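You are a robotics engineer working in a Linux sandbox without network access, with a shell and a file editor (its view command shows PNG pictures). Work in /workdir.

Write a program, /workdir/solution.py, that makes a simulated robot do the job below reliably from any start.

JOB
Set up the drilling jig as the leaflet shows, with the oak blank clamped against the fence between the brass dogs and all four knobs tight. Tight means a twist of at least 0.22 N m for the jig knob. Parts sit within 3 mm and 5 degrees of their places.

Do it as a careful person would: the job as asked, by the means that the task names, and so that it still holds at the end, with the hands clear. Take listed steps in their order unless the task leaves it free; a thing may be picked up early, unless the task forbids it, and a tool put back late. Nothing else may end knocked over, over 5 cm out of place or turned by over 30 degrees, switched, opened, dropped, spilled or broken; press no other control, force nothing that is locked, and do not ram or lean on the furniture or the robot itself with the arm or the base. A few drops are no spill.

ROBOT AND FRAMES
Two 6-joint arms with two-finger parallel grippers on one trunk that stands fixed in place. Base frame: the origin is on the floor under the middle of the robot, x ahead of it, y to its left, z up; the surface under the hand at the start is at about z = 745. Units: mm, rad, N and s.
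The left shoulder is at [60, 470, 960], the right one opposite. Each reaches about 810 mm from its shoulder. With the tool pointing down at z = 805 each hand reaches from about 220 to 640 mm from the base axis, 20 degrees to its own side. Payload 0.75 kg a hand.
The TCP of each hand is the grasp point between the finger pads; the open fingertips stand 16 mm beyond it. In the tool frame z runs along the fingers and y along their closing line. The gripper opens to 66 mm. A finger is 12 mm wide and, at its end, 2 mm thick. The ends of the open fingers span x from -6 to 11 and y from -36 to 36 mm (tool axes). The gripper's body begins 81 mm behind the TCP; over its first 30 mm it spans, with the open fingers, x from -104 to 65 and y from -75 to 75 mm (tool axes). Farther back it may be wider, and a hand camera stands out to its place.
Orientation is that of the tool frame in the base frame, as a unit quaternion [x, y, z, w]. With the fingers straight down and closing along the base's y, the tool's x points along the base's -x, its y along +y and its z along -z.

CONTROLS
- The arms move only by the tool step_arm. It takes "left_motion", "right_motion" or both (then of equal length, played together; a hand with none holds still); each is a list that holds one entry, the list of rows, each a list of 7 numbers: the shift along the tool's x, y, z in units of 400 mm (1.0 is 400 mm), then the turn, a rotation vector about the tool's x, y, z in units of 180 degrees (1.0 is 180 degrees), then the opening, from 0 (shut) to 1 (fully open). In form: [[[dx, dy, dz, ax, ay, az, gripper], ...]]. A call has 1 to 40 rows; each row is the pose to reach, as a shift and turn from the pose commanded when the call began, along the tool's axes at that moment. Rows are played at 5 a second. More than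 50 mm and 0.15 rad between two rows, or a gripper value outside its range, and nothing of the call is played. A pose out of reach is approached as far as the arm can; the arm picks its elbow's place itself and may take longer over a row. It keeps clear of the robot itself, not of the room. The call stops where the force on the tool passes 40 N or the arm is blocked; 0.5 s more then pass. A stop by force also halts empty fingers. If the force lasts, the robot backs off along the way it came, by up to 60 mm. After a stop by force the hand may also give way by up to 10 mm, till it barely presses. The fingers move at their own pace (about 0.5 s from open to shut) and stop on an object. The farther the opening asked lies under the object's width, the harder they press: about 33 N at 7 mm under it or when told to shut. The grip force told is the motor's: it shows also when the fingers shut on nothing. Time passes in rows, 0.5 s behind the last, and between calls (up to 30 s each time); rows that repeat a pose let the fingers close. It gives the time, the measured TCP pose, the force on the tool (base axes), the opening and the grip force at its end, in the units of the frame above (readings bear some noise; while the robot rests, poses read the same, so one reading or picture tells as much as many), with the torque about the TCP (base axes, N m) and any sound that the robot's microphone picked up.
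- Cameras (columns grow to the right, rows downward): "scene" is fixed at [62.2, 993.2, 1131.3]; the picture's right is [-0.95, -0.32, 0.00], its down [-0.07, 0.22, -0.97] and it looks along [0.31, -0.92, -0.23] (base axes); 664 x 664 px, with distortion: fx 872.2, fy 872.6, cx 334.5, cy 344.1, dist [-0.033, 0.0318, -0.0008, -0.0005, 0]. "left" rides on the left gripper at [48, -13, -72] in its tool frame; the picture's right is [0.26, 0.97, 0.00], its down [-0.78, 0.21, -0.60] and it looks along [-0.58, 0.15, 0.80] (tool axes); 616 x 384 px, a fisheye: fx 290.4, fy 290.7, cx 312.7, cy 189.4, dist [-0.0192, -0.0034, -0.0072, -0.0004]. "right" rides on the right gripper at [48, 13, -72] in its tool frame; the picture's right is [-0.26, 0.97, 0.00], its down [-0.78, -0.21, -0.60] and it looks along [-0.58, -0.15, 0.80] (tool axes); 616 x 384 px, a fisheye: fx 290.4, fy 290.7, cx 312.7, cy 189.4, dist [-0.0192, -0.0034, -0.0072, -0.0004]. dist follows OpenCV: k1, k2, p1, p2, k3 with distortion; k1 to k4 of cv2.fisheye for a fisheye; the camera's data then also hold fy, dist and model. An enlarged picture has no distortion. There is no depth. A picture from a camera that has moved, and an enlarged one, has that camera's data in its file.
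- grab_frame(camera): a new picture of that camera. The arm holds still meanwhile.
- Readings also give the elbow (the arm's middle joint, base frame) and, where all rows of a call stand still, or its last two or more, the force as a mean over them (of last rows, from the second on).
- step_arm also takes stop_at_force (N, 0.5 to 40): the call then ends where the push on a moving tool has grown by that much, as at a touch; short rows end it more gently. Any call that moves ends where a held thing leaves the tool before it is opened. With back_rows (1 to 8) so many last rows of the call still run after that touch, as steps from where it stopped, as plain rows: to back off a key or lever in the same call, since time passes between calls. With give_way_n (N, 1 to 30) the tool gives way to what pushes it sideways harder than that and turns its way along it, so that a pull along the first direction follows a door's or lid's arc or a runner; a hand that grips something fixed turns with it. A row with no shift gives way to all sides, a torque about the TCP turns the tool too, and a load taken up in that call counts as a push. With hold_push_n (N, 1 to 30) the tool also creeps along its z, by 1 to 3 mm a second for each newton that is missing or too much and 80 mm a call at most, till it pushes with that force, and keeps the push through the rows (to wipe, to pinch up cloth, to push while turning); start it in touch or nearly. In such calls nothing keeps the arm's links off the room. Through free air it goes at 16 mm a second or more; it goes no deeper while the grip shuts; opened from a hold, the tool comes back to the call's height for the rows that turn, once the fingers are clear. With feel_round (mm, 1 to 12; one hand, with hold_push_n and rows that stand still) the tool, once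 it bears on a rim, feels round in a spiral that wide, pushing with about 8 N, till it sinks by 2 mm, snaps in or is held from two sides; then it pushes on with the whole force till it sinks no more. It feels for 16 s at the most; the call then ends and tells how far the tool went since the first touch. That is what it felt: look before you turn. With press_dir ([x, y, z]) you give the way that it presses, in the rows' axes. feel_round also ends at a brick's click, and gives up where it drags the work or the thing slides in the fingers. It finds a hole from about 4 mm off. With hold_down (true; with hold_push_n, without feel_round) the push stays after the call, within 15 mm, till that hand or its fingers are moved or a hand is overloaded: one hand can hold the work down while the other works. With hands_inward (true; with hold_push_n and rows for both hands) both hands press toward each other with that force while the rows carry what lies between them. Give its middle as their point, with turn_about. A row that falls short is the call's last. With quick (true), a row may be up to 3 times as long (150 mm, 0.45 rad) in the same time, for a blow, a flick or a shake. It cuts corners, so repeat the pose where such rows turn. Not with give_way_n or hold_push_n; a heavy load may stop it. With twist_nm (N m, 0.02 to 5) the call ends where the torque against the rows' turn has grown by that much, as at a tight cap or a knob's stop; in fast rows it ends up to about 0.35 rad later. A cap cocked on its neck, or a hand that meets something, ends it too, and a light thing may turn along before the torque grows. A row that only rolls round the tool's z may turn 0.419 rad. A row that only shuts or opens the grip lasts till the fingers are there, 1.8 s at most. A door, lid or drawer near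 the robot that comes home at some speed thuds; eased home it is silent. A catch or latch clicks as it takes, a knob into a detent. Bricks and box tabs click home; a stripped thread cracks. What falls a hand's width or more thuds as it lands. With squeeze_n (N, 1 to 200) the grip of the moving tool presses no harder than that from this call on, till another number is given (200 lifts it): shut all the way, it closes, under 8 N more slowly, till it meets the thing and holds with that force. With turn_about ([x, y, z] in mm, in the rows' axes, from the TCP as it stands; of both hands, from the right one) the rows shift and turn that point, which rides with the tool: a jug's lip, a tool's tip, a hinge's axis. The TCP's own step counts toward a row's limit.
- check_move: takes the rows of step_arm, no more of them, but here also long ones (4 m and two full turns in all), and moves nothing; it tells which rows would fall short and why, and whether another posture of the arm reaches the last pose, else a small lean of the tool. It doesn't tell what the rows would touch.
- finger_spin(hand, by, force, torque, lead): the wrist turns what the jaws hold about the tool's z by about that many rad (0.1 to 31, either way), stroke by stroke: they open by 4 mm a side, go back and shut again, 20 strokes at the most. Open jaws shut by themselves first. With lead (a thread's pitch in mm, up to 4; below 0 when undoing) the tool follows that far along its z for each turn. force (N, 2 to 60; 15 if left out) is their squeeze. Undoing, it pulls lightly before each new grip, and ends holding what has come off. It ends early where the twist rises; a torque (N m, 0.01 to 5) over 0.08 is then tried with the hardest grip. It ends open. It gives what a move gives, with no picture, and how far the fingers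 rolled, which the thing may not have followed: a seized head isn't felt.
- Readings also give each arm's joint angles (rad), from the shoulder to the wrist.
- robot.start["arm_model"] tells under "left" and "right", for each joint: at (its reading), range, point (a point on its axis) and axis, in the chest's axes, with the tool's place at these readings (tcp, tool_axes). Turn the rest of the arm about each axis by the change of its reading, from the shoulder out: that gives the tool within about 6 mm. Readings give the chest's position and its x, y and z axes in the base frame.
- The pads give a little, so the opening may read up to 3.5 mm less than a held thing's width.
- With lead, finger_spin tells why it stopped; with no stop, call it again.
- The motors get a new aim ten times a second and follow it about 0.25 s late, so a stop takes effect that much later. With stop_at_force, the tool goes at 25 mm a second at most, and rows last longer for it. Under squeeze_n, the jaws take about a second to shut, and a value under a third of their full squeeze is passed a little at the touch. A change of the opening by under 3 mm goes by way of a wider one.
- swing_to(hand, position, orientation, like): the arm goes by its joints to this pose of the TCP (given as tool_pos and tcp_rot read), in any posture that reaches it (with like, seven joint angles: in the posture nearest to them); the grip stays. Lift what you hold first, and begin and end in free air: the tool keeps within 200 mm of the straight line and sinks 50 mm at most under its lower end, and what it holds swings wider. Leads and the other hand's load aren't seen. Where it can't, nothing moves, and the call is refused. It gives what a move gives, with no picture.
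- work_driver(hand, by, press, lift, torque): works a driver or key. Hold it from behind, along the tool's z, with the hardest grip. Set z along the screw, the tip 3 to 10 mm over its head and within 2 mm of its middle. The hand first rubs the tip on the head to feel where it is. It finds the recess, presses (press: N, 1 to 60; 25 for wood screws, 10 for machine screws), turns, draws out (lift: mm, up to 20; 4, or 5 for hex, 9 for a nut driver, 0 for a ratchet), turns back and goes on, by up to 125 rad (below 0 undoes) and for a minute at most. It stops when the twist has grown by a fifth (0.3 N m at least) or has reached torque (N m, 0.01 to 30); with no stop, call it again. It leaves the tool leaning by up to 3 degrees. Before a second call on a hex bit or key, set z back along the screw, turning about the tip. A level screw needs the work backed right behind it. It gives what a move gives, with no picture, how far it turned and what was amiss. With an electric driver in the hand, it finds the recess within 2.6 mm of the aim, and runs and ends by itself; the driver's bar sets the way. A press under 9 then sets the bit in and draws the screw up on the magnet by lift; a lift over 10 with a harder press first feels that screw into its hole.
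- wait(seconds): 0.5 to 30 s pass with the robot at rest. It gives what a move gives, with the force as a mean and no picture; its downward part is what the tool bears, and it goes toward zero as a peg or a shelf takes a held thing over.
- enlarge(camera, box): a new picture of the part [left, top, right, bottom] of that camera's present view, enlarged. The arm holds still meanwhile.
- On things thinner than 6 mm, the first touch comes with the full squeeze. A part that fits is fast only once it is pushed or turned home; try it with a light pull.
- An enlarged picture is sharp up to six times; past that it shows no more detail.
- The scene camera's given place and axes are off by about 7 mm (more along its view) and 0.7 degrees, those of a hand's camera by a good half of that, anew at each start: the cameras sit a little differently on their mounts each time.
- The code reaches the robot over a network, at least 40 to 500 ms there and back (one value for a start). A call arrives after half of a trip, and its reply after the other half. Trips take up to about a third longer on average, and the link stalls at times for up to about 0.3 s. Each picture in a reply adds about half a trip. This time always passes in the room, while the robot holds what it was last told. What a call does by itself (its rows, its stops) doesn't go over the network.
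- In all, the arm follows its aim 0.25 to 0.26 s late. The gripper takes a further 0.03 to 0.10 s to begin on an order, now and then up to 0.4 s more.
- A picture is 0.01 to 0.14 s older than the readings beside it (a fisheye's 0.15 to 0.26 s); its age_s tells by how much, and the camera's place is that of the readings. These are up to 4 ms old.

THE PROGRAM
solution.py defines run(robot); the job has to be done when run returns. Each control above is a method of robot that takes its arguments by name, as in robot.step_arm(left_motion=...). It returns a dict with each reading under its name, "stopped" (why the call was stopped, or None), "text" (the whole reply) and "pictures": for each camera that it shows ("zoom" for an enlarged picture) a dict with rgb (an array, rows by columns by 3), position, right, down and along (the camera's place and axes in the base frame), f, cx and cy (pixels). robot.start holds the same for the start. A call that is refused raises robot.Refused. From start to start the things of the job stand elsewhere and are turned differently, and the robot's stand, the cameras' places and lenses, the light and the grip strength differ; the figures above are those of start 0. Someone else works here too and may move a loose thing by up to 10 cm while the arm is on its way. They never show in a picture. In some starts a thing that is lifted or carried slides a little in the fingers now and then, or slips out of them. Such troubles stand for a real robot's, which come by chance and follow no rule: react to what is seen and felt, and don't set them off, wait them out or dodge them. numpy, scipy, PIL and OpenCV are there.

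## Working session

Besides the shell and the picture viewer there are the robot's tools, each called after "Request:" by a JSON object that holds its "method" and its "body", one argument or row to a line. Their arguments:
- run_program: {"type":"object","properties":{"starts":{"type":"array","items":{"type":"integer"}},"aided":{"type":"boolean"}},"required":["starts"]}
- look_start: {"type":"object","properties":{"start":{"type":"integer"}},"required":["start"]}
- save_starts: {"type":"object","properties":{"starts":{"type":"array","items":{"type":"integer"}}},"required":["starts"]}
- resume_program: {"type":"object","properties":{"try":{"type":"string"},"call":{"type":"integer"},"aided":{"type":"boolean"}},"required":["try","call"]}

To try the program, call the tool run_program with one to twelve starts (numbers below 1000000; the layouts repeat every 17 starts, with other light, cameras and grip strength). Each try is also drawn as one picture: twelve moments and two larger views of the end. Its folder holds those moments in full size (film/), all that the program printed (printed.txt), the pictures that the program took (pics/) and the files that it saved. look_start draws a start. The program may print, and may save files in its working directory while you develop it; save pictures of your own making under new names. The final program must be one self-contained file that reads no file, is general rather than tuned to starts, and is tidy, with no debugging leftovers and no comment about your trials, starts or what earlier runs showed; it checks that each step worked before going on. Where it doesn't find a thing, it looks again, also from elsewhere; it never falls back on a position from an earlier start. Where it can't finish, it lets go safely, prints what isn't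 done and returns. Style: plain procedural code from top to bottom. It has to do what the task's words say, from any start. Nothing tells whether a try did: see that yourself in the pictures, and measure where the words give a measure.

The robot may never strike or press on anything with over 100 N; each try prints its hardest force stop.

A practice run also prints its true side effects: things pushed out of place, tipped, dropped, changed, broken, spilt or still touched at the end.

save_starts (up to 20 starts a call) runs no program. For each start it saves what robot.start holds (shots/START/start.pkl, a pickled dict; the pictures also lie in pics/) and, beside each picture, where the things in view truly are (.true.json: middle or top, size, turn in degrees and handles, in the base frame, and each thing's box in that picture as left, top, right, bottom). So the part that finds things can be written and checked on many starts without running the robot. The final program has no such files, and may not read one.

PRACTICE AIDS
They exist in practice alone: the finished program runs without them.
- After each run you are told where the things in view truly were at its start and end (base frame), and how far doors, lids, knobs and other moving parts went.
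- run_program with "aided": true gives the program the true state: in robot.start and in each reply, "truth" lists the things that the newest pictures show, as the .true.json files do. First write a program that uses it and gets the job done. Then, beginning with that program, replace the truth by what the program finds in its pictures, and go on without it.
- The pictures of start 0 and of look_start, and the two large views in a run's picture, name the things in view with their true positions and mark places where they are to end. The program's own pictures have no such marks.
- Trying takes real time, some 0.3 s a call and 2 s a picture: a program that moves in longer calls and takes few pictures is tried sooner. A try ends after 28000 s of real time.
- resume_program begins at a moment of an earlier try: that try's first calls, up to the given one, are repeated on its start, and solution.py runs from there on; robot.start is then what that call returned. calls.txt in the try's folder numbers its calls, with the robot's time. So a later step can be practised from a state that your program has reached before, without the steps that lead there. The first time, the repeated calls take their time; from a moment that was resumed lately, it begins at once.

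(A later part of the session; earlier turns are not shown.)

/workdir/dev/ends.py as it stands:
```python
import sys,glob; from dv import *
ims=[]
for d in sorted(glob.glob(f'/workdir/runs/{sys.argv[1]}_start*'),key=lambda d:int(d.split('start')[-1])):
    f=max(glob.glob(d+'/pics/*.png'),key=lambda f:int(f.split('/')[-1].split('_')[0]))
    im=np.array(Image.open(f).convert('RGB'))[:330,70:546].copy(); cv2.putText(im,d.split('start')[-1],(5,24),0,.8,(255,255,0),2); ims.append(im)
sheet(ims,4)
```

Request:
{"method": "run_program", "body": {
  "starts": [106,107,108,109,110,111,112,113,114,115,116,117]
}}

```text
start 106: the program ran to its end; ended at 2502 s after 1214 calls; force stops 0; side effects: none; picture: runs/043_start106/film.png
truly, at the start (base frame, mm): drilling jig plate middle [520.0, -70.0, 796.0], turned -90.0 degrees; square insert middle [484.0, 150.0, 765.0], turned 22.0 degrees; cherry fence middle [370.0, -70.0, 774.0], turned -90.0 degrees; oak blank middle [585.0, -350.0, 765.0], turned -90.0 degrees; brass dog middle [585.0, 140.0, 776.0], turned -90.0 degrees; blue heel post middle [429.0, 264.0, 778.0], turned -99.0 degrees; red clamp arm middle [660.0, -403.0, 757.0], turned 9.0 degrees; brass dog middle [585.0, 200.0, 776.0], turned -90.0 degrees; blue heel post middle [287.0, 40.0, 767.0], turned -150.0 degrees; red clamp arm middle [412.0, -494.0, 752.0], turned -81.0 degrees; wide washer middle [408.0, 140.0, 765.0], turned -90.0 degrees; wide washer middle [408.0, -280.0, 765.0], turned -90.0 degrees; wide washer middle [352.0, 140.0, 765.0], turned -90.0 degrees; wide washer middle [352.0, -280.0, 765.0], turned -90.0 degrees; jig knob middle [365.0, 210.0, 767.0], turned -90.0 degrees; jig knob middle [365.0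, -350.0, 767.0], turned -90.0 degrees
truly, at the end (base frame, mm): drilling jig plate middle [515.0, -65.0, 796.0], turned -85.0 degrees; cherry fence middle [585.0, -60.0, 804.0], turned -85.0 degrees; oak blank middle [545.0, -61.0, 795.0], turned -85.0 degrees; brass dog middle [537.0, 28.0, 788.0], turned -72.0 degrees; blue heel post middle [451.0, -126.0, 790.0], turned 7.0 degrees; red clamp arm middle [499.0, -121.0, 811.0], turned -85.0 degrees; brass dog middle [553.0, -153.0, 788.0], turned -9.0 degrees; blue heel post middle [441.0, -16.0, 790.0], turned -160.0 degrees; red clamp arm middle [489.0, -12.0, 811.0], turned -85.0 degrees; wide washer middle [574.0, 60.0, 823.0], turned 48.0 degrees; wide washer middle [498.0, -121.0, 819.0], turned -79.0 degrees; wide washer middle [489.0, -12.0, 819.0], turned -122.0 degrees; wide washer middle [595.0, -178.0, 823.0], turned -76.0 degrees; jig knob middle [575.0, 61.0, 835.0], turned 137.0 degrees; jig knob middle [596.0, -179.0, 835.0], turned -89.0 degrees; jig knob middle [489.0, -12.0, 831.0], turned -54.0 degrees
The jig is set up.

start 107: the program ran to its end; ended at 2240 s after 1118 calls; force stops 0; side effects: none; picture: runs/043_start107/film.png
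truly, at the start (base frame, mm): drilling jig plate middle [470.0, -70.0, 796.0], turned -90.0 degrees; square insert middle [448.0, 133.0, 765.0], turned -84.0 degrees; cherry fence middle [320.0, -70.0, 774.0], turned -90.0 degrees; oak blank middle [535.0, -350.0, 765.0], turned -90.0 degrees; brass dog middle [535.0, 140.0, 776.0], turned -90.0 degrees; blue heel post middle [384.0, 328.0, 778.0], turned -39.0 degrees; red clamp arm middle [460.0, -330.0, 763.0], turned 0.0 degrees; brass dog middle [535.0, 200.0, 776.0], turned -90.0 degrees; blue heel post middle [585.0, 183.0, 778.0], turned 73.0 degrees; red clamp arm middle [392.0, -411.0, 763.0], turned 179.0 degrees; wide washer middle [358.0, 140.0, 765.0], turned -90.0 degrees; wide washer middle [358.0, -280.0, 765.0], turned -90.0 degrees; wide washer middle [302.0, 140.0, 765.0], turned -90.0 degrees; wide washer middle [302.0, -280.0, 765.0], turned -90.0 degrees; jig knob middle [299.0, 205.0, 767.0], turned -40.0 degrees; jig knob middle [315.0, -350.0, 767.0], turned -90.0 degrees
truly, at the end (base frame, mm): drilling jig plate middle [467.0, -66.0, 796.0], turned -88.0 degrees; square insert middle [496.0, -65.0, 777.0], turned -88.0 degrees; cherry fence middle [536.0, -64.0, 804.0], turned -88.0 degrees; oak blank middle [497.0, -64.0, 795.0], turned -88.0 degrees; brass dog middle [494.0, 25.0, 788.0], turned -54.0 degrees; red clamp arm middle [442.0, -13.0, 811.0], turned -88.0 degrees; brass dog middle [500.0, -155.0, 788.0], turned -14.0 degrees; blue heel post middle [395.0, -14.0, 790.0], turned 88.0 degrees; red clamp arm middle [447.0, -122.0, 811.0], turned -87.0 degrees; wide washer middle [532.0, 57.0, 823.0], turned -109.0 degrees; wide washer middle [447.0, -122.0, 819.0],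 turned -64.0 degrees; wide washer middle [442.0, -12.0, 819.0], turned -124.0 degrees; wide washer middle [541.0, -183.0, 823.0], turned -79.0 degrees; jig knob middle [532.0, 56.0, 835.0], turned 87.0 degrees; jig knob middle [541.0, -184.0, 835.0], turned -91.0 degrees; jig knob middle [443.0, -12.0, 831.0], turned -117.0 degrees
The jig is set up.

start 108: the program ran to its end; ended at 1981 s after 1070 calls; force stops 0; side effects: none; picture: runs/043_start108/film.png
truly, at the start (base frame, mm): drilling jig plate middle [520.0, -170.0, 796.0], turned -90.0 degrees; square insert middle [529.0, 34.0, 765.0], turned 75.0 degrees; cherry fence middle [370.0, -170.0, 774.0], turned -90.0 degrees; oak blank middle [585.0, -450.0, 765.0], turned -90.0 degrees; brass dog middle [602.0, 53.0, 776.0], turned -179.0 degrees; blue heel post middle [480.0, 171.0, 778.0], turned 140.0 degrees; red clamp arm middle [501.0, -589.0, 760.0], turned -124.0 degrees; brass dog middle [585.0, 100.0, 776.0], turned -90.0 degrees; blue heel post middle [586.0, 200.0, 778.0], turned 114.0 degrees; red clamp arm middle [483.0, -474.0, 763.0], turned -42.0 degrees; wide washer middle [408.0, 40.0, 765.0], turned -90.0 degrees; wide washer middle [408.0, -380.0, 765.0], turned -90.0 degrees; wide washer middle [352.0, 40.0, 765.0], turned -90.0 degrees; wide washer middle [352.0, -380.0, 765.0], turned -90.0 degrees; jig knob middle [365.0, 110.0, 767.0], turned -90.0 degrees; jig knob middle [365.0, -450.0, 767.0], turned -90.0 degrees
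truly, at the end (base frame, mm): drilling jig plate middle [516.0, -172.0, 796.0], turned -90.0 degrees; cherry fence middle [586.0, -173.0, 804.0], turned -90.0 degrees; oak blank middle [547.0, -171.0, 795.0], turned -90.0 degrees; brass dog middle [545.0, -263.0, 788.0], turned 91.0 degrees; blue heel post middle [446.0, -227.0, 790.0], turned 81.0 degrees; red clamp arm middle [494.0, -227.0, 811.0], turned -90.0 degrees; blue heel post middle [447.0, -117.0, 790.0], turned 82.0 degrees; red clamp arm middle [494.0, -117.0, 811.0], turned -90.0 degrees; wide washer middle [587.0, -52.0, 823.0], turned -69.0 degrees; wide washer middle [586.0, -292.0, 823.0], turned -98.0 degrees; wide washer middle [494.0, -118.0, 819.0], turned -69.0 degrees; wide washer middle [493.0, -228.0, 819.0], turned -84.0 degrees; jig knob middle [587.0, -53.0, 835.0], turned -146.0 degrees; jig knob middle [586.0, -293.0, 835.0], turned -35.0 degrees; jig knob middle [494.0, -117.0, 831.0], turned 149.0 degrees; jig knob middle [494.0, -227.0, 831.0], turned -32.0 degrees
The jig is set up.

start 109: the program ran to its end; ended at 2465 s after 1412 calls; force stops 0; side effects: none; picture: runs/043_start109/film.png
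truly, at the start (base frame, mm): drilling jig plate middle [470.0, -170.0, 796.0], turned -90.0 degrees; square insert middle [450.0, 50.0, 765.0], turned -90.0 degrees; cherry fence middle [322.0, -184.0, 774.0], turned 83.0 degrees; oak blank middle [535.0, -450.0, 765.0], turned -90.0 degrees; brass dog middle [545.0, 45.0, 776.0], turned 134.0 degrees; blue heel post middle [502.0, 67.0, 778.0], turned 132.0 degrees; red clamp arm middle [438.0, -429.0, 763.0], turned -26.0 degrees; brass dog middle [535.0, 100.0, 776.0], turned -90.0 degrees; blue heel post middle [501.0, 168.0, 778.0], turned -124.0 degrees; red clamp arm middle [369.0, -587.0, 757.0], turned 2.0 degrees; wide washer middle [358.0, 40.0, 765.0], turned -90.0 degrees; wide washer middle [358.0, -380.0, 765.0], turned -90.0 degrees; wide washer middle [302.0, 40.0, 765.0], turned -90.0 degrees; wide washer middle [302.0, -380.0, 765.0], turned -90.0 degrees; jig knob middle [315.0, 110.0, 767.0], turned -90.0 degrees; jig knob middle [315.0, -450.0, 767.0], turned -90.0 degrees
truly, at the end (base frame, mm): drilling jig plate middle [464.0, -173.0, 796.0], turned -92.0 degrees; cherry fence middle [535.0, -174.0, 804.0], turned 88.0 degrees; oak blank middle [496.0, -173.0, 795.0], turned 88.0 degrees; brass dog middle [491.0, -264.0, 788.0], turned 29.0 degrees; blue heel post middle [396.0, -116.0, 790.0], turned 115.0 degrees; red clamp arm middle [445.0, -118.0, 811.0], turned -92.0 degrees; brass dog middle [498.0, -83.0, 788.0], turned 15.0 degrees; blue heel post middle [392.0, -226.0, 790.0], turned 174.0 degrees; red clamp arm middle [440.0, -227.0, 811.0], turned -91.0 degrees; wide washer middle [538.0, -55.0, 823.0], turned -81.0 degrees; jig knob middle [538.0, -55.0, 835.0],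 turned -142.0 degrees; jig knob middle [531.0, -295.0, 835.0], turned -51.0 degrees; jig knob middle [444.0, -117.0, 831.0], turned -148.0 degrees; jig knob middle [441.0, -227.0, 831.0], turned -46.0 degrees; drilling jig kit board middle [420.0, -170.0, 754.0], turned -90.0 degrees; spring clamp arm middle [497.0, 777.0, 870.0], turned to -0.0 degrees (shut 0.0, open 34.0)
truly, parts that move: spring clamp arm turns from 0 (shut) to 34 (open) degrees: -0 at the start, -0 to -0 on the way, -0 at the end
The jig is set up.

start 110: the program ran to its end; ended at 1804 s after 984 calls; force stops 0; side effects: none; picture: runs/043_start110/film.png
truly, at the start (base frame, mm): drilling jig plate middle [520.0, -220.0, 796.0], turned -90.0 degrees; square insert middle [305.0, -79.0, 765.0], turned 12.0 degrees; cherry fence middle [370.0, -220.0, 774.0], turned -90.0 degrees; oak blank middle [585.0, -500.0, 765.0], turned -90.0 degrees; brass dog middle [585.0, -10.0, 776.0], turned -90.0 degrees; blue heel post middle [477.0, 70.0, 778.0], turned -33.0 degrees; red clamp arm middle [479.0, -448.0, 763.0], turned 12.0 degrees; brass dog middle [579.0, 68.0, 776.0], turned 58.0 degrees; blue heel post middle [630.0, 66.0, 778.0], turned 75.0 degrees; red clamp arm middle [412.0, -638.0, 759.0], turned 74.0 degrees; wide washer middle [408.0, -10.0, 765.0], turned -90.0 degrees; wide washer middle [408.0, -430.0, 765.0], turned -90.0 degrees; wide washer middle [352.0, -10.0, 765.0], turned -90.0 degrees; wide washer middle [352.0, -430.0, 765.0], turned -90.0 degrees; jig knob middle [365.0, 60.0, 767.0], turned -90.0 degrees; jig knob middle [365.0, -500.0, 767.0], turned -90.0 degrees
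truly, at the end (base frame, mm): drilling jig plate middle [516.0, -221.0, 796.0], turned -90.0 degrees; cherry fence middle [586.0, -220.0, 804.0], turned -90.0 degrees; oak blank middle [547.0, -219.0, 795.0], turned 90.0 degrees; brass dog middle [546.0, -311.0, 788.0], turned 32.0 degrees; blue heel post middle [447.0, -166.0, 790.0], turned -49.0 degrees; red clamp arm middle [494.0, -165.0, 811.0], turned -90.0 degrees; brass dog middle [546.0, -130.0, 788.0], turned 12.0 degrees; blue heel post middle [447.0, -276.0, 790.0], turned 16.0 degrees; red clamp arm middle [494.0, -276.0, 811.0], turned -90.0 degrees; wide washer middle [494.0, -275.0, 819.0], turned -74.0 degrees; wide washer middle [494.0, -165.0, 819.0], turned -83.0 degrees; wide washer middle [586.0, -340.0, 823.0], turned -91.0 degrees; jig knob middle [587.0, -101.0, 835.0], turned -101.0 degrees; jig knob middle [586.0, -341.0, 835.0], turned -49.0 degrees; jig knob middle [494.0, -276.0, 831.0], turned 93.0 degrees; jig knob middle [494.0, -166.0, 831.0], turned -48.0 degrees
The jig is set up.

start 111: the program ran to its end; ended at 2251 s after 1104 calls; force stops 0; side effects: none; picture: runs/043_start111/film.png
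truly, at the start (base frame, mm): drilling jig plate middle [470.0, -170.0, 796.0], turned -90.0 degrees; square insert middle [481.0, 61.0, 765.0], turned -110.0 degrees; cherry fence middle [320.0, -170.0, 774.0], turned -90.0 degrees; oak blank middle [535.0, -450.0, 765.0], turned -90.0 degrees; brass dog middle [535.0, 40.0, 776.0], turned -90.0 degrees; blue heel post middle [277.0, -11.0, 778.0], turned -139.0 degrees; red clamp arm middle [454.0, -548.0, 763.0], turned -179.0 degrees; brass dog middle [535.0, 100.0, 776.0], turned -90.0 degrees; blue heel post middle [482.0, 2.0, 778.0], turned -18.0 degrees; red clamp arm middle [404.0, -430.0, 763.0], turned 0.0 degrees; wide washer middle [358.0, 40.0, 765.0], turned -90.0 degrees; wide washer middle [358.0, -380.0, 765.0], turned -90.0 degrees; wide washer middle [302.0, 40.0, 765.0], turned -90.0 degrees; wide washer middle [302.0, -380.0, 765.0], turned -90.0 degrees; jig knob middle [333.0, 120.0, 767.0], turned 160.0 degrees; jig knob middle [344.0, -435.0, 767.0], turned 102.0 degrees
truly, at the end (base frame, mm): drilling jig plate middle [464.0, -171.0, 796.0], turned -90.0 degrees; square insert middle [493.0, -171.0, 777.0], turned -180.0 degrees; cherry fence middle [534.0, -171.0, 804.0], turned -90.0 degrees; oak blank middle [495.0, -170.0, 795.0], turned 90.0 degrees; brass dog middle [494.0, -261.0, 788.0], turned -14.0 degrees; blue heel post middle [393.0, -117.0, 790.0], turned -166.0 degrees; red clamp arm middle [443.0, -226.0, 811.0], turned -90.0 degrees; brass dog middle [494.0, -80.0, 788.0], turned 9.0 degrees; blue heel post middle [394.0, -227.0, 790.0], turned -47.0 degrees; red clamp arm middle [442.0, -117.0, 811.0], turned -90.0 degrees; wide washer middle [533.0, -52.0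, 823.0], turned -69.0 degrees; wide washer middle [535.0, -291.0, 823.0], turned -98.0 degrees; wide washer middle [442.0, -117.0, 819.0], turned -67.0 degrees; wide washer middle [641.0, -330.0, 746.0], turned 161.0 degrees; jig knob middle [533.0, -51.0, 835.0], turned 155.0 degrees; jig knob middle [534.0, -291.0, 835.0], turned 131.0 degrees
Stopped at the right clamp washer: it is not to be seen, or no hand can take it to its place. Not done: right clamp washer, left clamp knob, right clamp knob.

start 112: the program ran to its end; ended at 1983 s after 1183 calls; force stops 0; side effects: none; picture: runs/043_start112/film.png
truly, at the start (base frame, mm): drilling jig plate middle [520.0, -170.0, 796.0], turned -90.0 degrees; square insert middle [500.0, 50.0, 765.0], turned -90.0 degrees; cherry fence middle [370.0, -170.0, 774.0], turned -90.0 degrees; oak blank middle [576.0, -466.0, 765.0], turned 174.0 degrees; brass dog middle [585.0, 40.0, 776.0], turned -90.0 degrees; blue heel post middle [309.0, -110.0, 778.0], turned -130.0 degrees; red clamp arm middle [485.0, -538.0, 763.0], turned 81.0 degrees; brass dog middle [585.0, 100.0, 776.0], turned -90.0 degrees; blue heel post middle [547.0, 12.0, 778.0], turned 166.0 degrees; red clamp arm middle [573.0, -360.0, 763.0], turned 94.0 degrees; wide washer middle [408.0, 40.0, 765.0], turned -90.0 degrees; wide washer middle [408.0, -380.0, 765.0], turned -90.0 degrees; wide washer middle [352.0, 40.0, 765.0], turned -90.0 degrees; wide washer middle [352.0, -380.0, 765.0], turned -90.0 degrees; jig knob middle [349.0, 104.0, 767.0], turned 48.0 degrees; jig knob middle [345.0, -455.0, 767.0], turned -97.0 degrees
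truly, at the end (base frame, mm): drilling jig plate middle [515.0, -174.0, 796.0], turned -91.0 degrees; square insert middle [545.0, -174.0, 777.0], turned 179.0 degrees; cherry fence middle [586.0, -175.0, 804.0], turned -91.0 degrees; oak blank middle [547.0, -173.0, 795.0], turned -91.0 degrees; brass dog middle [544.0, -265.0, 788.0], turned 9.0 degrees; blue heel post middle [447.0, -118.0, 790.0], turned -160.0 degrees; red clamp arm middle [494.0, -119.0, 811.0], turned -91.0 degrees; brass dog middle [546.0, -83.0, 788.0], turned -167.0 degrees; red clamp arm middle [493.0, -228.0, 811.0], turned -90.0 degrees; wide washer middle [586.0, -54.0, 823.0], turned -84.0 degrees; wide washer middle [583.0, -294.0, 823.0], turned -97.0 degrees; wide washer middle [494.0, -119.0, 819.0], turned -70.0 degrees; jig knob middle [587.0, -55.0, 835.0], turned 34.0 degrees; jig knob middle [584.0, -295.0, 835.0], turned -94.0 degrees; jig knob middle [494.0, -118.0, 831.0], turned -92.0 degrees; jig knob middle [493.0, -228.0, 831.0], turned -46.0 degrees
The jig is set up.

start 113: the program ran to its end; ended at 1687 s after 1022 calls; force stops 0; side effects: none; picture: runs/043_start113/film.png
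truly, at the start (base frame, mm): drilling jig plate middle [520.0, -320.0, 796.0], turned -90.0 degrees; square insert middle [309.0, -270.0, 765.0], turned -113.0 degrees; cherry fence middle [370.0, -320.0, 774.0], turned -90.0 degrees; oak blank middle [585.0, -600.0, 765.0], turned -90.0 degrees; brass dog middle [585.0, -110.0, 776.0], turned -90.0 degrees; blue heel post middle [628.0, -107.0, 778.0], turned -107.0 degrees; red clamp arm middle [508.0, -661.0, 763.0], turned -176.0 degrees; brass dog middle [585.0, -50.0, 776.0], turned -90.0 degrees; blue heel post middle [453.0, 43.0, 778.0], turned 95.0 degrees; red clamp arm middle [447.0, -719.0, 763.0], turned 2.0 degrees; wide washer middle [408.0, -110.0, 765.0], turned -90.0 degrees; wide washer middle [408.0, -530.0, 765.0], turned -90.0 degrees; wide washer middle [352.0, -110.0, 765.0], turned -90.0 degrees; wide washer middle [352.0, -530.0, 765.0], turned -90.0 degrees; jig knob middle [365.0, -40.0, 767.0], turned -90.0 degrees; jig knob middle [365.0, -600.0, 767.0], turned -90.0 degrees
truly, at the end (base frame, mm): drilling jig plate middle [519.0, -320.0, 796.0], turned -90.0 degrees; square insert middle [548.0, -320.0, 777.0], turned -90.0 degrees; cherry fence middle [589.0, -320.0, 804.0], turned -90.0 degrees; oak blank middle [550.0, -319.0, 795.0], turned 90.0 degrees; brass dog middle [550.0, -230.0, 788.0], turned -75.0 degrees; blue heel post middle [450.0, -265.0, 790.0], turned -105.0 degrees; red clamp arm middle [497.0, -265.0, 811.0], turned -90.0 degrees; brass dog middle [549.0, -410.0, 788.0], turned -146.0 degrees; blue heel post middle [450.0, -375.0, 790.0], turned 50.0 degrees; red clamp arm middle [498.0, -374.0, 811.0], turned -90.0 degrees; wide washer middle [497.0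, -265.0, 819.0], turned -95.0 degrees; wide washer middle [497.0, -375.0, 819.0], turned -75.0 degrees; wide washer middle [589.0, -200.0, 823.0], turned -81.0 degrees; wide washer middle [590.0, -439.0, 823.0], turned -66.0 degrees; jig knob middle [589.0, -199.0, 835.0], turned -91.0 degrees; jig knob middle [590.0, -439.0, 835.0], turned -49.0 degrees
The jig is set up.

start 114: the program ran to its end; ended at 1644 s after 1019 calls; force stops 0; side effects: none; picture: runs/043_start114/film.png
truly, at the start (base frame, mm): drilling jig plate middle [470.0, -170.0, 796.0], turned -90.0 degrees; square insert middle [411.0, 34.0, 765.0], turned -6.0 degrees; cherry fence middle [320.0, -170.0, 774.0], turned -90.0 degrees; oak blank middle [535.0, -450.0, 765.0], turned -90.0 degrees; brass dog middle [535.0, 40.0, 776.0], turned -90.0 degrees; blue heel post middle [241.0, 178.0, 767.0], turned -178.0 degrees; red clamp arm middle [460.0, -430.0, 763.0], turned 0.0 degrees; brass dog middle [535.0, 100.0, 776.0], turned -90.0 degrees; blue heel post middle [439.0, 186.0, 778.0], turned -67.0 degrees; red clamp arm middle [404.0, -430.0, 763.0], turned 0.0 degrees; wide washer middle [358.0, 40.0, 765.0], turned -90.0 degrees; wide washer middle [358.0, -380.0, 765.0], turned -90.0 degrees; wide washer middle [302.0, 40.0, 765.0], turned -90.0 degrees; wide washer middle [302.0, -380.0, 765.0], turned -90.0 degrees; jig knob middle [315.0, 110.0, 767.0], turned -90.0 degrees; jig knob middle [315.0, -450.0, 767.0], turned -90.0 degrees
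truly, at the end (base frame, mm): drilling jig plate middle [466.0, -172.0, 796.0], turned -91.0 degrees; cherry fence middle [536.0, -174.0, 804.0], turned -91.0 degrees; oak blank middle [497.0, -171.0, 795.0], turned -91.0 degrees; brass dog middle [494.0, -263.0, 788.0], turned 178.0 degrees; blue heel post middle [395.0, -226.0, 790.0], turned -13.0 degrees; red clamp arm middle [443.0, -228.0, 811.0], turned -91.0 degrees; brass dog middle [498.0, -82.0, 788.0], turned -148.0 degrees; blue heel post middle [397.0, -116.0, 790.0], turned -114.0 degrees; red clamp arm middle [445.0, -118.0, 811.0], turned -91.0 degrees; wide washer middle [538.0, -54.0, 823.0], turned -73.0 degrees; wide washer middle [534.0, -293.0, 823.0], turned -97.0 degrees; jig knob middle [538.0, -54.0, 835.0], turned -148.0 degrees; jig knob middle [534.0, -294.0, 835.0], turned -97.0 degrees; jig knob middle [445.0, -117.0, 831.0], turned 90.0 degrees; jig knob middle [443.0, -227.0, 831.0], turned -34.0 degrees; drilling jig kit board middle [420.0, -170.0, 754.0], turned -90.0 degrees
The jig is set up.

start 115: the program ran to its end; ended at 2237 s after 1201 calls; force stops 0; side effects: none; picture: runs/043_start115/film.png
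truly, at the start (base frame, mm): drilling jig plate middle [453.0, -41.0, 796.0], turned -88.0 degrees; square insert middle [450.0, 150.0, 765.0], turned -90.0 degrees; cherry fence middle [320.0, -70.0, 774.0], turned -90.0 degrees; oak blank middle [535.0, -350.0, 765.0], turned -90.0 degrees; brass dog middle [554.0, 153.0, 776.0], turned 42.0 degrees; blue heel post middle [267.0, 268.0, 778.0], turned -17.0 degrees; red clamp arm middle [460.0, -330.0, 763.0], turned 0.0 degrees; brass dog middle [535.0, 200.0, 776.0], turned -90.0 degrees; blue heel post middle [552.0, 308.0, 778.0], turned 14.0 degrees; red clamp arm middle [404.0, -330.0, 763.0], turned 0.0 degrees; wide washer middle [358.0, 140.0, 765.0], turned -90.0 degrees; wide washer middle [358.0, -280.0, 765.0], turned -90.0 degrees; wide washer middle [302.0, 140.0, 765.0], turned -90.0 degrees; wide washer middle [302.0, -280.0, 765.0], turned -90.0 degrees; jig knob middle [315.0, 210.0, 767.0], turned -90.0 degrees; jig knob middle [315.0, -350.0, 767.0], turned -90.0 degrees
truly, at the end (base frame, mm): drilling jig plate middle [453.0, -43.0, 796.0], turned -88.0 degrees; square insert middle [483.0, -41.0, 777.0], turned -88.0 degrees; cherry fence middle [523.0, -40.0, 804.0], turned -88.0 degrees; oak blank middle [484.0, -40.0, 795.0], turned -88.0 degrees; brass dog middle [486.0, -132.0, 788.0], turned 119.0 degrees; blue heel post middle [381.0, 10.0, 790.0], turned 0.0 degrees; red clamp arm middle [430.0, 12.0, 811.0], turned -88.0 degrees; brass dog middle [480.0, 49.0, 788.0], turned 93.0 degrees; blue heel post middle [385.0, -100.0, 790.0], turned -27.0 degrees; red clamp arm middle [433.0, -98.0, 811.0], turned -88.0 degrees; wide washer middle [429.0, 12.0, 819.0], turned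 -134.0 degrees; wide washer middle [432.0, -98.0, 819.0], turned -62.0 degrees; wide washer middle [518.0, 80.0, 823.0], turned -108.0 degrees; wide washer middle [527.0, -159.0, 823.0], turned -80.0 degrees; jig knob middle [429.0, 12.0, 831.0], turned -119.0 degrees; jig knob middle [527.0, -160.0, 835.0], turned -78.0 degrees
The jig is set up.

start 116: the program ran to its end; ended at 1741 s after 1082 calls; force stops 0; side effects: none; picture: runs/043_start116/film.png
truly, at the start (base frame, mm): drilling jig plate middle [520.0, -220.0, 796.0], turned -90.0 degrees; square insert middle [520.0, 6.0, 765.0], turned -10.0 degrees; cherry fence middle [370.0, -220.0, 774.0], turned -90.0 degrees; oak blank middle [585.0, -500.0, 765.0], turned -90.0 degrees; brass dog middle [585.0, -10.0, 776.0], turned -90.0 degrees; blue heel post middle [428.0, 44.0, 778.0], turned -79.0 degrees; red clamp arm middle [484.0, -628.0, 762.0], turned 12.0 degrees; brass dog middle [601.0, 49.0, 776.0], turned -95.0 degrees; blue heel post middle [286.0, -70.0, 767.0], turned 40.0 degrees; red clamp arm middle [384.0, -648.0, 752.0], turned -106.0 degrees; wide washer middle [408.0, -10.0, 765.0], turned -90.0 degrees; wide washer middle [408.0, -430.0, 765.0], turned -90.0 degrees; wide washer middle [352.0, -10.0, 765.0], turned -90.0 degrees; wide washer middle [352.0, -430.0, 765.0], turned -90.0 degrees; jig knob middle [365.0, 60.0, 767.0], turned -90.0 degrees; jig knob middle [365.0, -500.0, 767.0], turned -90.0 degrees
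truly, at the end (base frame, mm): drilling jig plate middle [511.0, -225.0, 796.0], turned -93.0 degrees; cherry fence middle [581.0, -228.0, 804.0], turned -93.0 degrees; oak blank middle [542.0, -225.0, 795.0], turned -93.0 degrees; brass dog middle [536.0, -316.0, 788.0], turned 12.0 degrees; blue heel post middle [438.0, -276.0, 790.0], turned -113.0 degrees; red clamp arm middle [492.0, -168.0, 811.0], turned -93.0 degrees; brass dog middle [546.0, -136.0, 788.0], turned 25.0 degrees; red clamp arm middle [486.0, -279.0, 811.0], turned -93.0 degrees; wide washer middle [492.0, -168.0, 819.0], turned -71.0 degrees; wide washer middle [487.0, -279.0, 819.0], turned -97.0 degrees; jig knob middle [588.0, -109.0, 835.0], turned -147.0 degrees; jig knob middle [575.0, -349.0, 835.0], turned -35.0 degrees; jig knob middle [492.0, -169.0, 831.0], turned -32.0 degrees; jig knob middle [486.0, -279.0, 831.0], turned -37.0 degrees; drilling jig kit board middle [470.0, -220.0, 754.0], turned -90.0 degrees; spring clamp arm middle [547.0, 727.0, 870.0], turned to -0.0 degrees (shut 0.0, open 34.0)
truly, parts that move: spring clamp arm turns from 0 (shut) to 34 (open) degrees: -0 at the start, -0 to -0 on the way, -0 at the end
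The jig is set up.

start 117: the program ran to its end; ended at 2604 s after 1262 calls; force stops 0; side effects: none; picture: runs/043_start117/film.png
truly, at the start (base frame, mm): drilling jig plate middle [520.0, -120.0, 796.0], turned -90.0 degrees; square insert middle [306.0, 24.0, 765.0], turned -75.0 degrees; cherry fence middle [370.0, -120.0, 774.0], turned -90.0 degrees; oak blank middle [585.0, -400.0, 765.0], turned -90.0 degrees; brass dog middle [585.0, 90.0, 776.0], turned -90.0 degrees; blue heel post middle [276.0, 103.0, 753.0], turned -89.0 degrees; red clamp arm middle [638.0, -450.0, 763.0], turned -179.0 degrees; brass dog middle [585.0, 150.0, 776.0], turned -90.0 degrees; blue heel post middle [531.0, 243.0, 778.0], turned 147.0 degrees; red clamp arm middle [494.0, -477.0, 763.0], turned -20.0 degrees; wide washer middle [408.0, 90.0, 765.0], turned -90.0 degrees; wide washer middle [408.0, -330.0, 765.0], turned -90.0 degrees; wide washer middle [352.0, 90.0, 765.0], turned -90.0 degrees; wide washer middle [352.0, -330.0, 765.0], turned -90.0 degrees; jig knob middle [365.0, 160.0, 767.0], turned -90.0 degrees; jig knob middle [365.0, -400.0, 767.0], turned -90.0 degrees
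truly, at the end (base frame, mm): drilling jig plate middle [515.0, -119.0, 796.0], turned -88.0 degrees; cherry fence middle [585.0, -116.0, 804.0], turned -88.0 degrees; oak blank middle [546.0, -116.0, 795.0], turned 92.0 degrees; brass dog middle [547.0, -208.0, 788.0], turned 4.0 degrees; blue heel post middle [447.0, -176.0, 790.0], turned -58.0 degrees; red clamp arm middle [491.0, -65.0, 811.0], turned -88.0 degrees; brass dog middle [543.0, -27.0, 788.0], turned -164.0 degrees; blue heel post middle [443.0, -66.0, 790.0], turned 119.0 degrees; red clamp arm middle [495.0, -174.0, 811.0], turned -87.0 degrees; wide washer middle [495.0, -174.0, 819.0], turned -80.0 degrees; wide washer middle [491.0, -65.0, 819.0], turned -65.0 degrees; wide washer middle [581.0, 4.0, 823.0], turned 47.0 degrees; wide washer middle [589.0, -236.0, 823.0], turned -81.0 degrees; jig knob middle [581.0, 3.0, 835.0], turned -145.0 degrees; jig knob middle [589.0, -236.0, 835.0], turned -95.0 degrees; jig knob middle [495.0, -174.0, 831.0], turned 136.0 degrees
The jig is set up.
```

```bash
cd /workdir; cmp solution.py bak/final_042.py && echo same; cd dev; python ends.py 043
```

```text
same
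```

View /workdir/v/a.png

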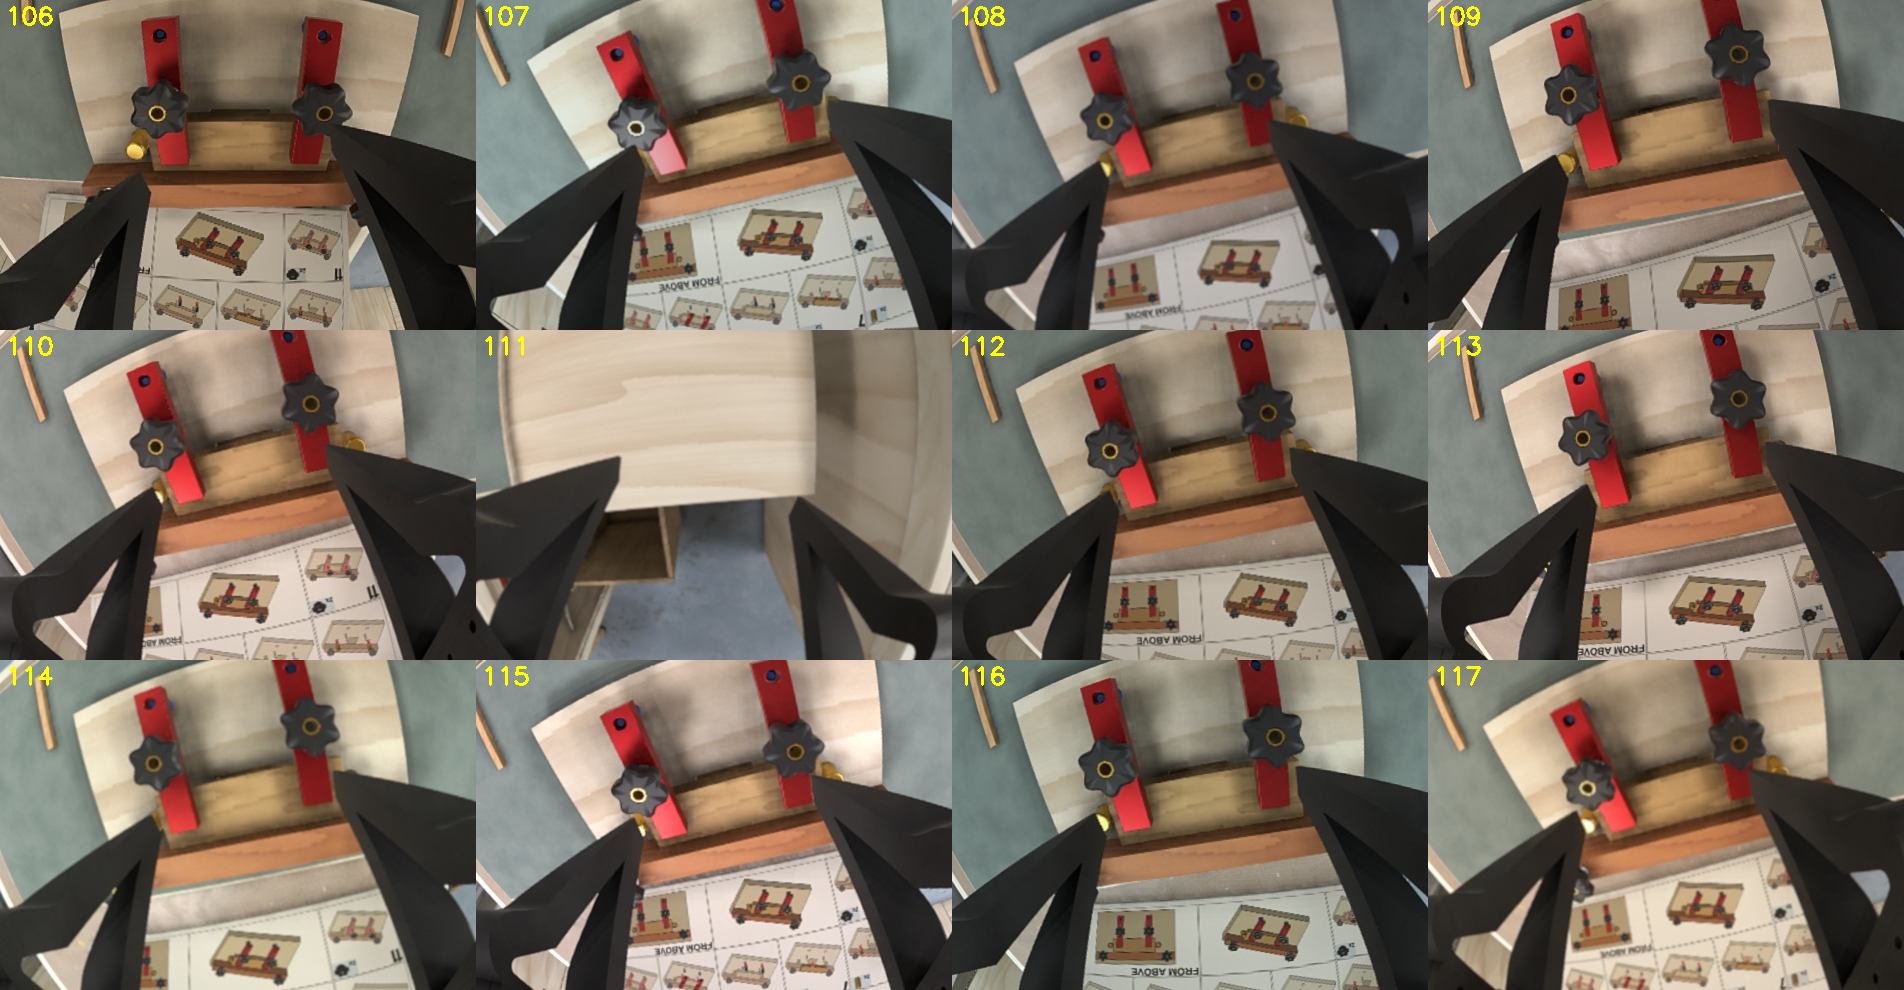

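```bash
cd /workdir; cmp solution.py bak/final_042.py && echo same; wc -l solution.py; ls; ls tries 2>/dev/null | tail -15; ls dev
```

```text
same
2305 solution.py
bak
dev
pics
runs
shots
solution.py
src
start0
v
D.pkl
__pycache__
c.sh
calls.py
cases.pkl
core.py
core_old.py
ctl.py
det0.pkl
det10.pkl
det11.pkl
det12.pkl
det14.pkl
det15.pkl
det16.pkl
det3.pkl
det4.pkl
det6.pkl
det7.pkl
det8.pkl
dv.py
e1.py
e2.py
e3.py
e4.py
e5.py
e6.py
ed.py
ed1.py
ed2.py
ed3.py
ed4.py
ends.py
ex.py
f1.py
f10.py
f11.py
f2.py
f3.py
f4.py
f5.py
f6.py
f7.py
f8.py
f9.py
fit0.pkl
fit13.pkl
fit5.pkl
full.py
grips.pkl
kin.py
mock.py
near.py
old
seq.py
show.py
show.sh
sol_021.py
sv0.pkl
sv10.pkl
sv11.pkl
sv12.pkl
sv14.pkl
sv15.pkl
sv16.pkl
sv3.pkl
sv4.pkl
sv6.pkl
sv7.pkl
sv8.pkl
t1.py
t10.py
t11.py
t12.py
t13.py
t14.py
t15.py
t16.py
t17.py
t18.py
t19.py
t2.py
t20.py
t21.py
t22.py
t23.py
t24.py
t25.py
t26.py
t27.py
t28.py
t3.py
t30.py
t31.py
t32.py
t33.py
t34.py
t35.py
t36.py
t37.py
t38.py
t39.py
t4.py
t40.py
t41.py
t42.py
t43.py
t44.py
t45.py
t46.py
t47.py
t48.py
t49.py
t5.py
t50.py
t51.out
t51.py
t52.py
t53.py
t6.py
t60.py
t61.py
t62.py
t63.py
t64.py
t65.py
t66.py
t67.py
t68.py
t7.py
t8.py
t9.py
tstat.py
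vis.py
wcases.pkl
wrap.py
```

```bash
cd /workdir; cat dev/seq.py; cat dev/near.py; find . -maxdepth 3 -type d -name '043_start111*'
```

```text
import sys,glob; from dv import *
ims=[]
for spec in sys.argv[1:]:
    run,a,b=spec.split(':'); row=[]
    for f in sorted(glob.glob(f'/workdir/runs/{run}/pics/*.png'),key=lambda f:int(f.split('/')[-1].split('_')[0])):
        n=int(f.split('/')[-1].split('_')[0])
        if 'scene' not in f and int(a)<=n<=int(b):
            im=cv2.resize(np.array(Image.open(f).convert('RGB'))[:,30:586],None,fx=.56,fy=.56,interpolation=cv2.INTER_AREA); cv2.putText(im,f'{run.split("start")[1]}:{n}{f.split("_")[-1][0]}',(3,16),0,.55,(255,255,0),2); row.append(im)
    row=row[:12]; ims+=row+[np.zeros_like(row[0])]*(-len(row)%6)
sheet(ims,6)
# crops of a tidy run's pictures round a point: run x y z first last
import sys,glob,json; from dv import *
run=sys.argv[1]; P=np.array([float(a) for a in sys.argv[2:5]]); a,b=int(sys.argv[5]),int(sys.argv[6]); far=float(sys.argv[7]) if len(sys.argv)>7 else 260
ims=[]
for f in sorted(glob.glob(f'/workdir/runs/{run}/pics/*.json'),key=lambda f:int(f.split('/')[-1].split('_')[0])):
    n=int(f.split('/')[-1].split('_')[0])
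    if 'scene' in f or 'true' in f or not a<=n<=b: continue
    d=json.load(open(f)); v=dict(d,camera=pose(d['position'],np.array([d['right'],d['down'],d['along']]).T))
    u=project(v,P); D=length(P-d['position'])
    if D<far and 20<u[0]<596 and 10<u[1]<374:
        v['rgb']=np.array(Image.open(f[:-5]+'.png').convert('RGB')); im=crop(v,[],P,60,2).copy(); cv2.putText(im,f'{n} {f.split("_")[-1][0]} {D:.0f}',(3,16),0,.55,(255,255,0),2); ims.append(im)
print(len(ims)); sheet(ims[:35],7)
./runs/043_start111
```

```bash
cd /workdir/runs/043_start111; ls; cat printed.txt; ls pics | grep png | wc -l; tail -150 calls.txt | cut -c1-200
```

```text
calls.txt
film
film.png
pics
printed.txt
solution.py
Stopped at the right clamp washer: it is not to be seen, or no hand can take it to its place. Not done: right clamp washer, left clamp knob, right clamp knob.
254
955 1888.1 s step_arm
956 1889.7 s step_arm
957 1891.1 s step_arm
958 1892.5 s step_arm
959 1893.7 s step_arm
960 1895.8 s step_arm
961 1897.4 s step_arm
962 1897.7 s grab_frame
963 1898.1 s grab_frame
964 1900.1 s step_arm
965 1901.7 s step_arm
966 1903.1 s step_arm
967 1904.5 s step_arm
968 1905.9 s step_arm
969 1907.3 s step_arm
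970 1909.5 s step_arm
971 1911.1 s step_arm
972 1912.5 s step_arm
973 1912.8 s grab_frame
974 1913.2 s grab_frame
975 1915.0 s step_arm
976 1916.8 s step_arm
977 1918.4 s step_arm
978 1918.7 s grab_frame
979 1919.1 s grab_frame
980 1928.5 s step_arm
981 1929.9 s step_arm
982 1930.2 s grab_frame
983 1932.2 s step_arm
984 1934.0 s step_arm
985 1935.4 s step_arm
986 1937.0 s step_arm
987 1938.8 s step_arm
988 1941.0 s step_arm
989 1944.1 s step_arm
990 1944.3 s grab_frame
991 1946.7 s step_arm
992 1948.1 s step_arm
993 1950.3 s step_arm
994 1951.8 s step_arm
995 1953.3 s step_arm
996 1954.8 s step_arm
997 1956.6 s step_arm
998 1958.6 s step_arm
999 1958.9 s grab_frame
1000 1962.5 s step_arm
1001 1965.8 s step_arm
1002 1966.1 s grab_frame
1003 1968.1 s step_arm
1004 1968.4 s grab_frame
1005 1970.6 s step_arm
1006 1970.9 s grab_frame
1007 1974.3 s step_arm
1008 1977.6 s step_arm
1009 1977.8 s grab_frame
1010 1980.3 s step_arm
1011 1980.6 s grab_frame
1012 1983.4 s step_arm
1013 1983.7 s grab_frame
1014 1986.0 s step_arm
1015 1986.2 s grab_frame
1016 1988.7 s step_arm
1017 1988.9 s grab_frame
1018 2003.4 s step_arm
1019 2003.7 s grab_frame
1020 2006.2 s step_arm
1021 2006.5 s grab_frame
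1022 2008.9 s step_arm
1023 2009.2 s grab_frame
1024 2011.6 s step_arm
1025 2011.9 s grab_frame
1026 2014.7 s step_arm
1027 2015.0 s grab_frame
1028 2017.2 s step_arm
1029 2017.5 s grab_frame
1030 2020.6 s step_arm
1031 2024.6 s step_arm
1032 2024.9 s grab_frame
1033 2027.3 s step_arm
1034 2027.7 s grab_frame
1035 2030.3 s step_arm
1036 2030.6 s grab_frame
1037 2033.0 s step_arm
1038 2033.3 s grab_frame
1039 2056.4 s step_arm
1040 2056.7 s grab_frame
1041 2058.7 s step_arm
1042 2059.0 s grab_frame
1043 2061.2 s step_arm
1044 2061.5 s grab_frame
1045 2063.9 s step_arm
1046 2064.2 s grab_frame
1047 2066.4 s step_arm
1048 2066.7 s grab_frame
1049 2069.0 s step_arm
1050 2069.3 s grab_frame
1051 2096.9 s step_arm
1052 2098.3 s step_arm
1053 2101.6 s step_arm
1054 2101.9 s grab_frame
1055 2103.9 s step_arm
1056 2104.2 s grab_frame
1057 2106.4 s step_arm
1058 2106.7 s grab_frame
1059 2110.1 s step_arm
1060 2113.3 s step_arm
1061 2113.6 s grab_frame
1062 2116.1 s step_arm
1063 2116.4 s grab_frame
1064 2119.2 s step_arm
1065 2119.5 s grab_frame
1066 2121.7 s step_arm
1067 2122.0 s grab_frame
1068 2124.4 s step_arm
1069 2124.7 s grab_frame
1070 2141.0 s step_arm
1071 2141.3 s grab_frame
1072 2143.8 s step_arm
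1073 2144.1 s grab_frame
1074 2146.5 s step_arm
1075 2146.8 s grab_frame
1076 2149.3 s step_arm
1077 2149.6 s grab_frame
1078 2152.2 s step_arm
1079 2152.5 s grab_frame
1080 2154.7 s step_arm
1081 2155.0 s grab_frame
1082 2158.0 s step_arm
1083 2162.1 s step_arm
1084 2162.4 s grab_frame
1085 2164.9 s step_arm
1086 2165.1 s grab_frame
1087 2167.8 s step_arm
1088 2168.0 s grab_frame
1089 2170.5 s step_arm
1090 2170.8 s grab_frame
1091 2203.3 s step_arm
1092 2203.6 s grab_frame
1093 2205.6 s step_arm
1094 2205.9 s grab_frame
1095 2208.1 s step_arm
1096 2208.4 s grab_frame
1097 2210.9 s step_arm
1098 2211.2 s grab_frame
1099 2213.4 s step_arm
1100 2213.7 s grab_frame
1101 2215.9 s step_arm
1102 2216.2 s grab_frame
1103 2249.1 s step_arm
1104 2250.6 s step_arm
```

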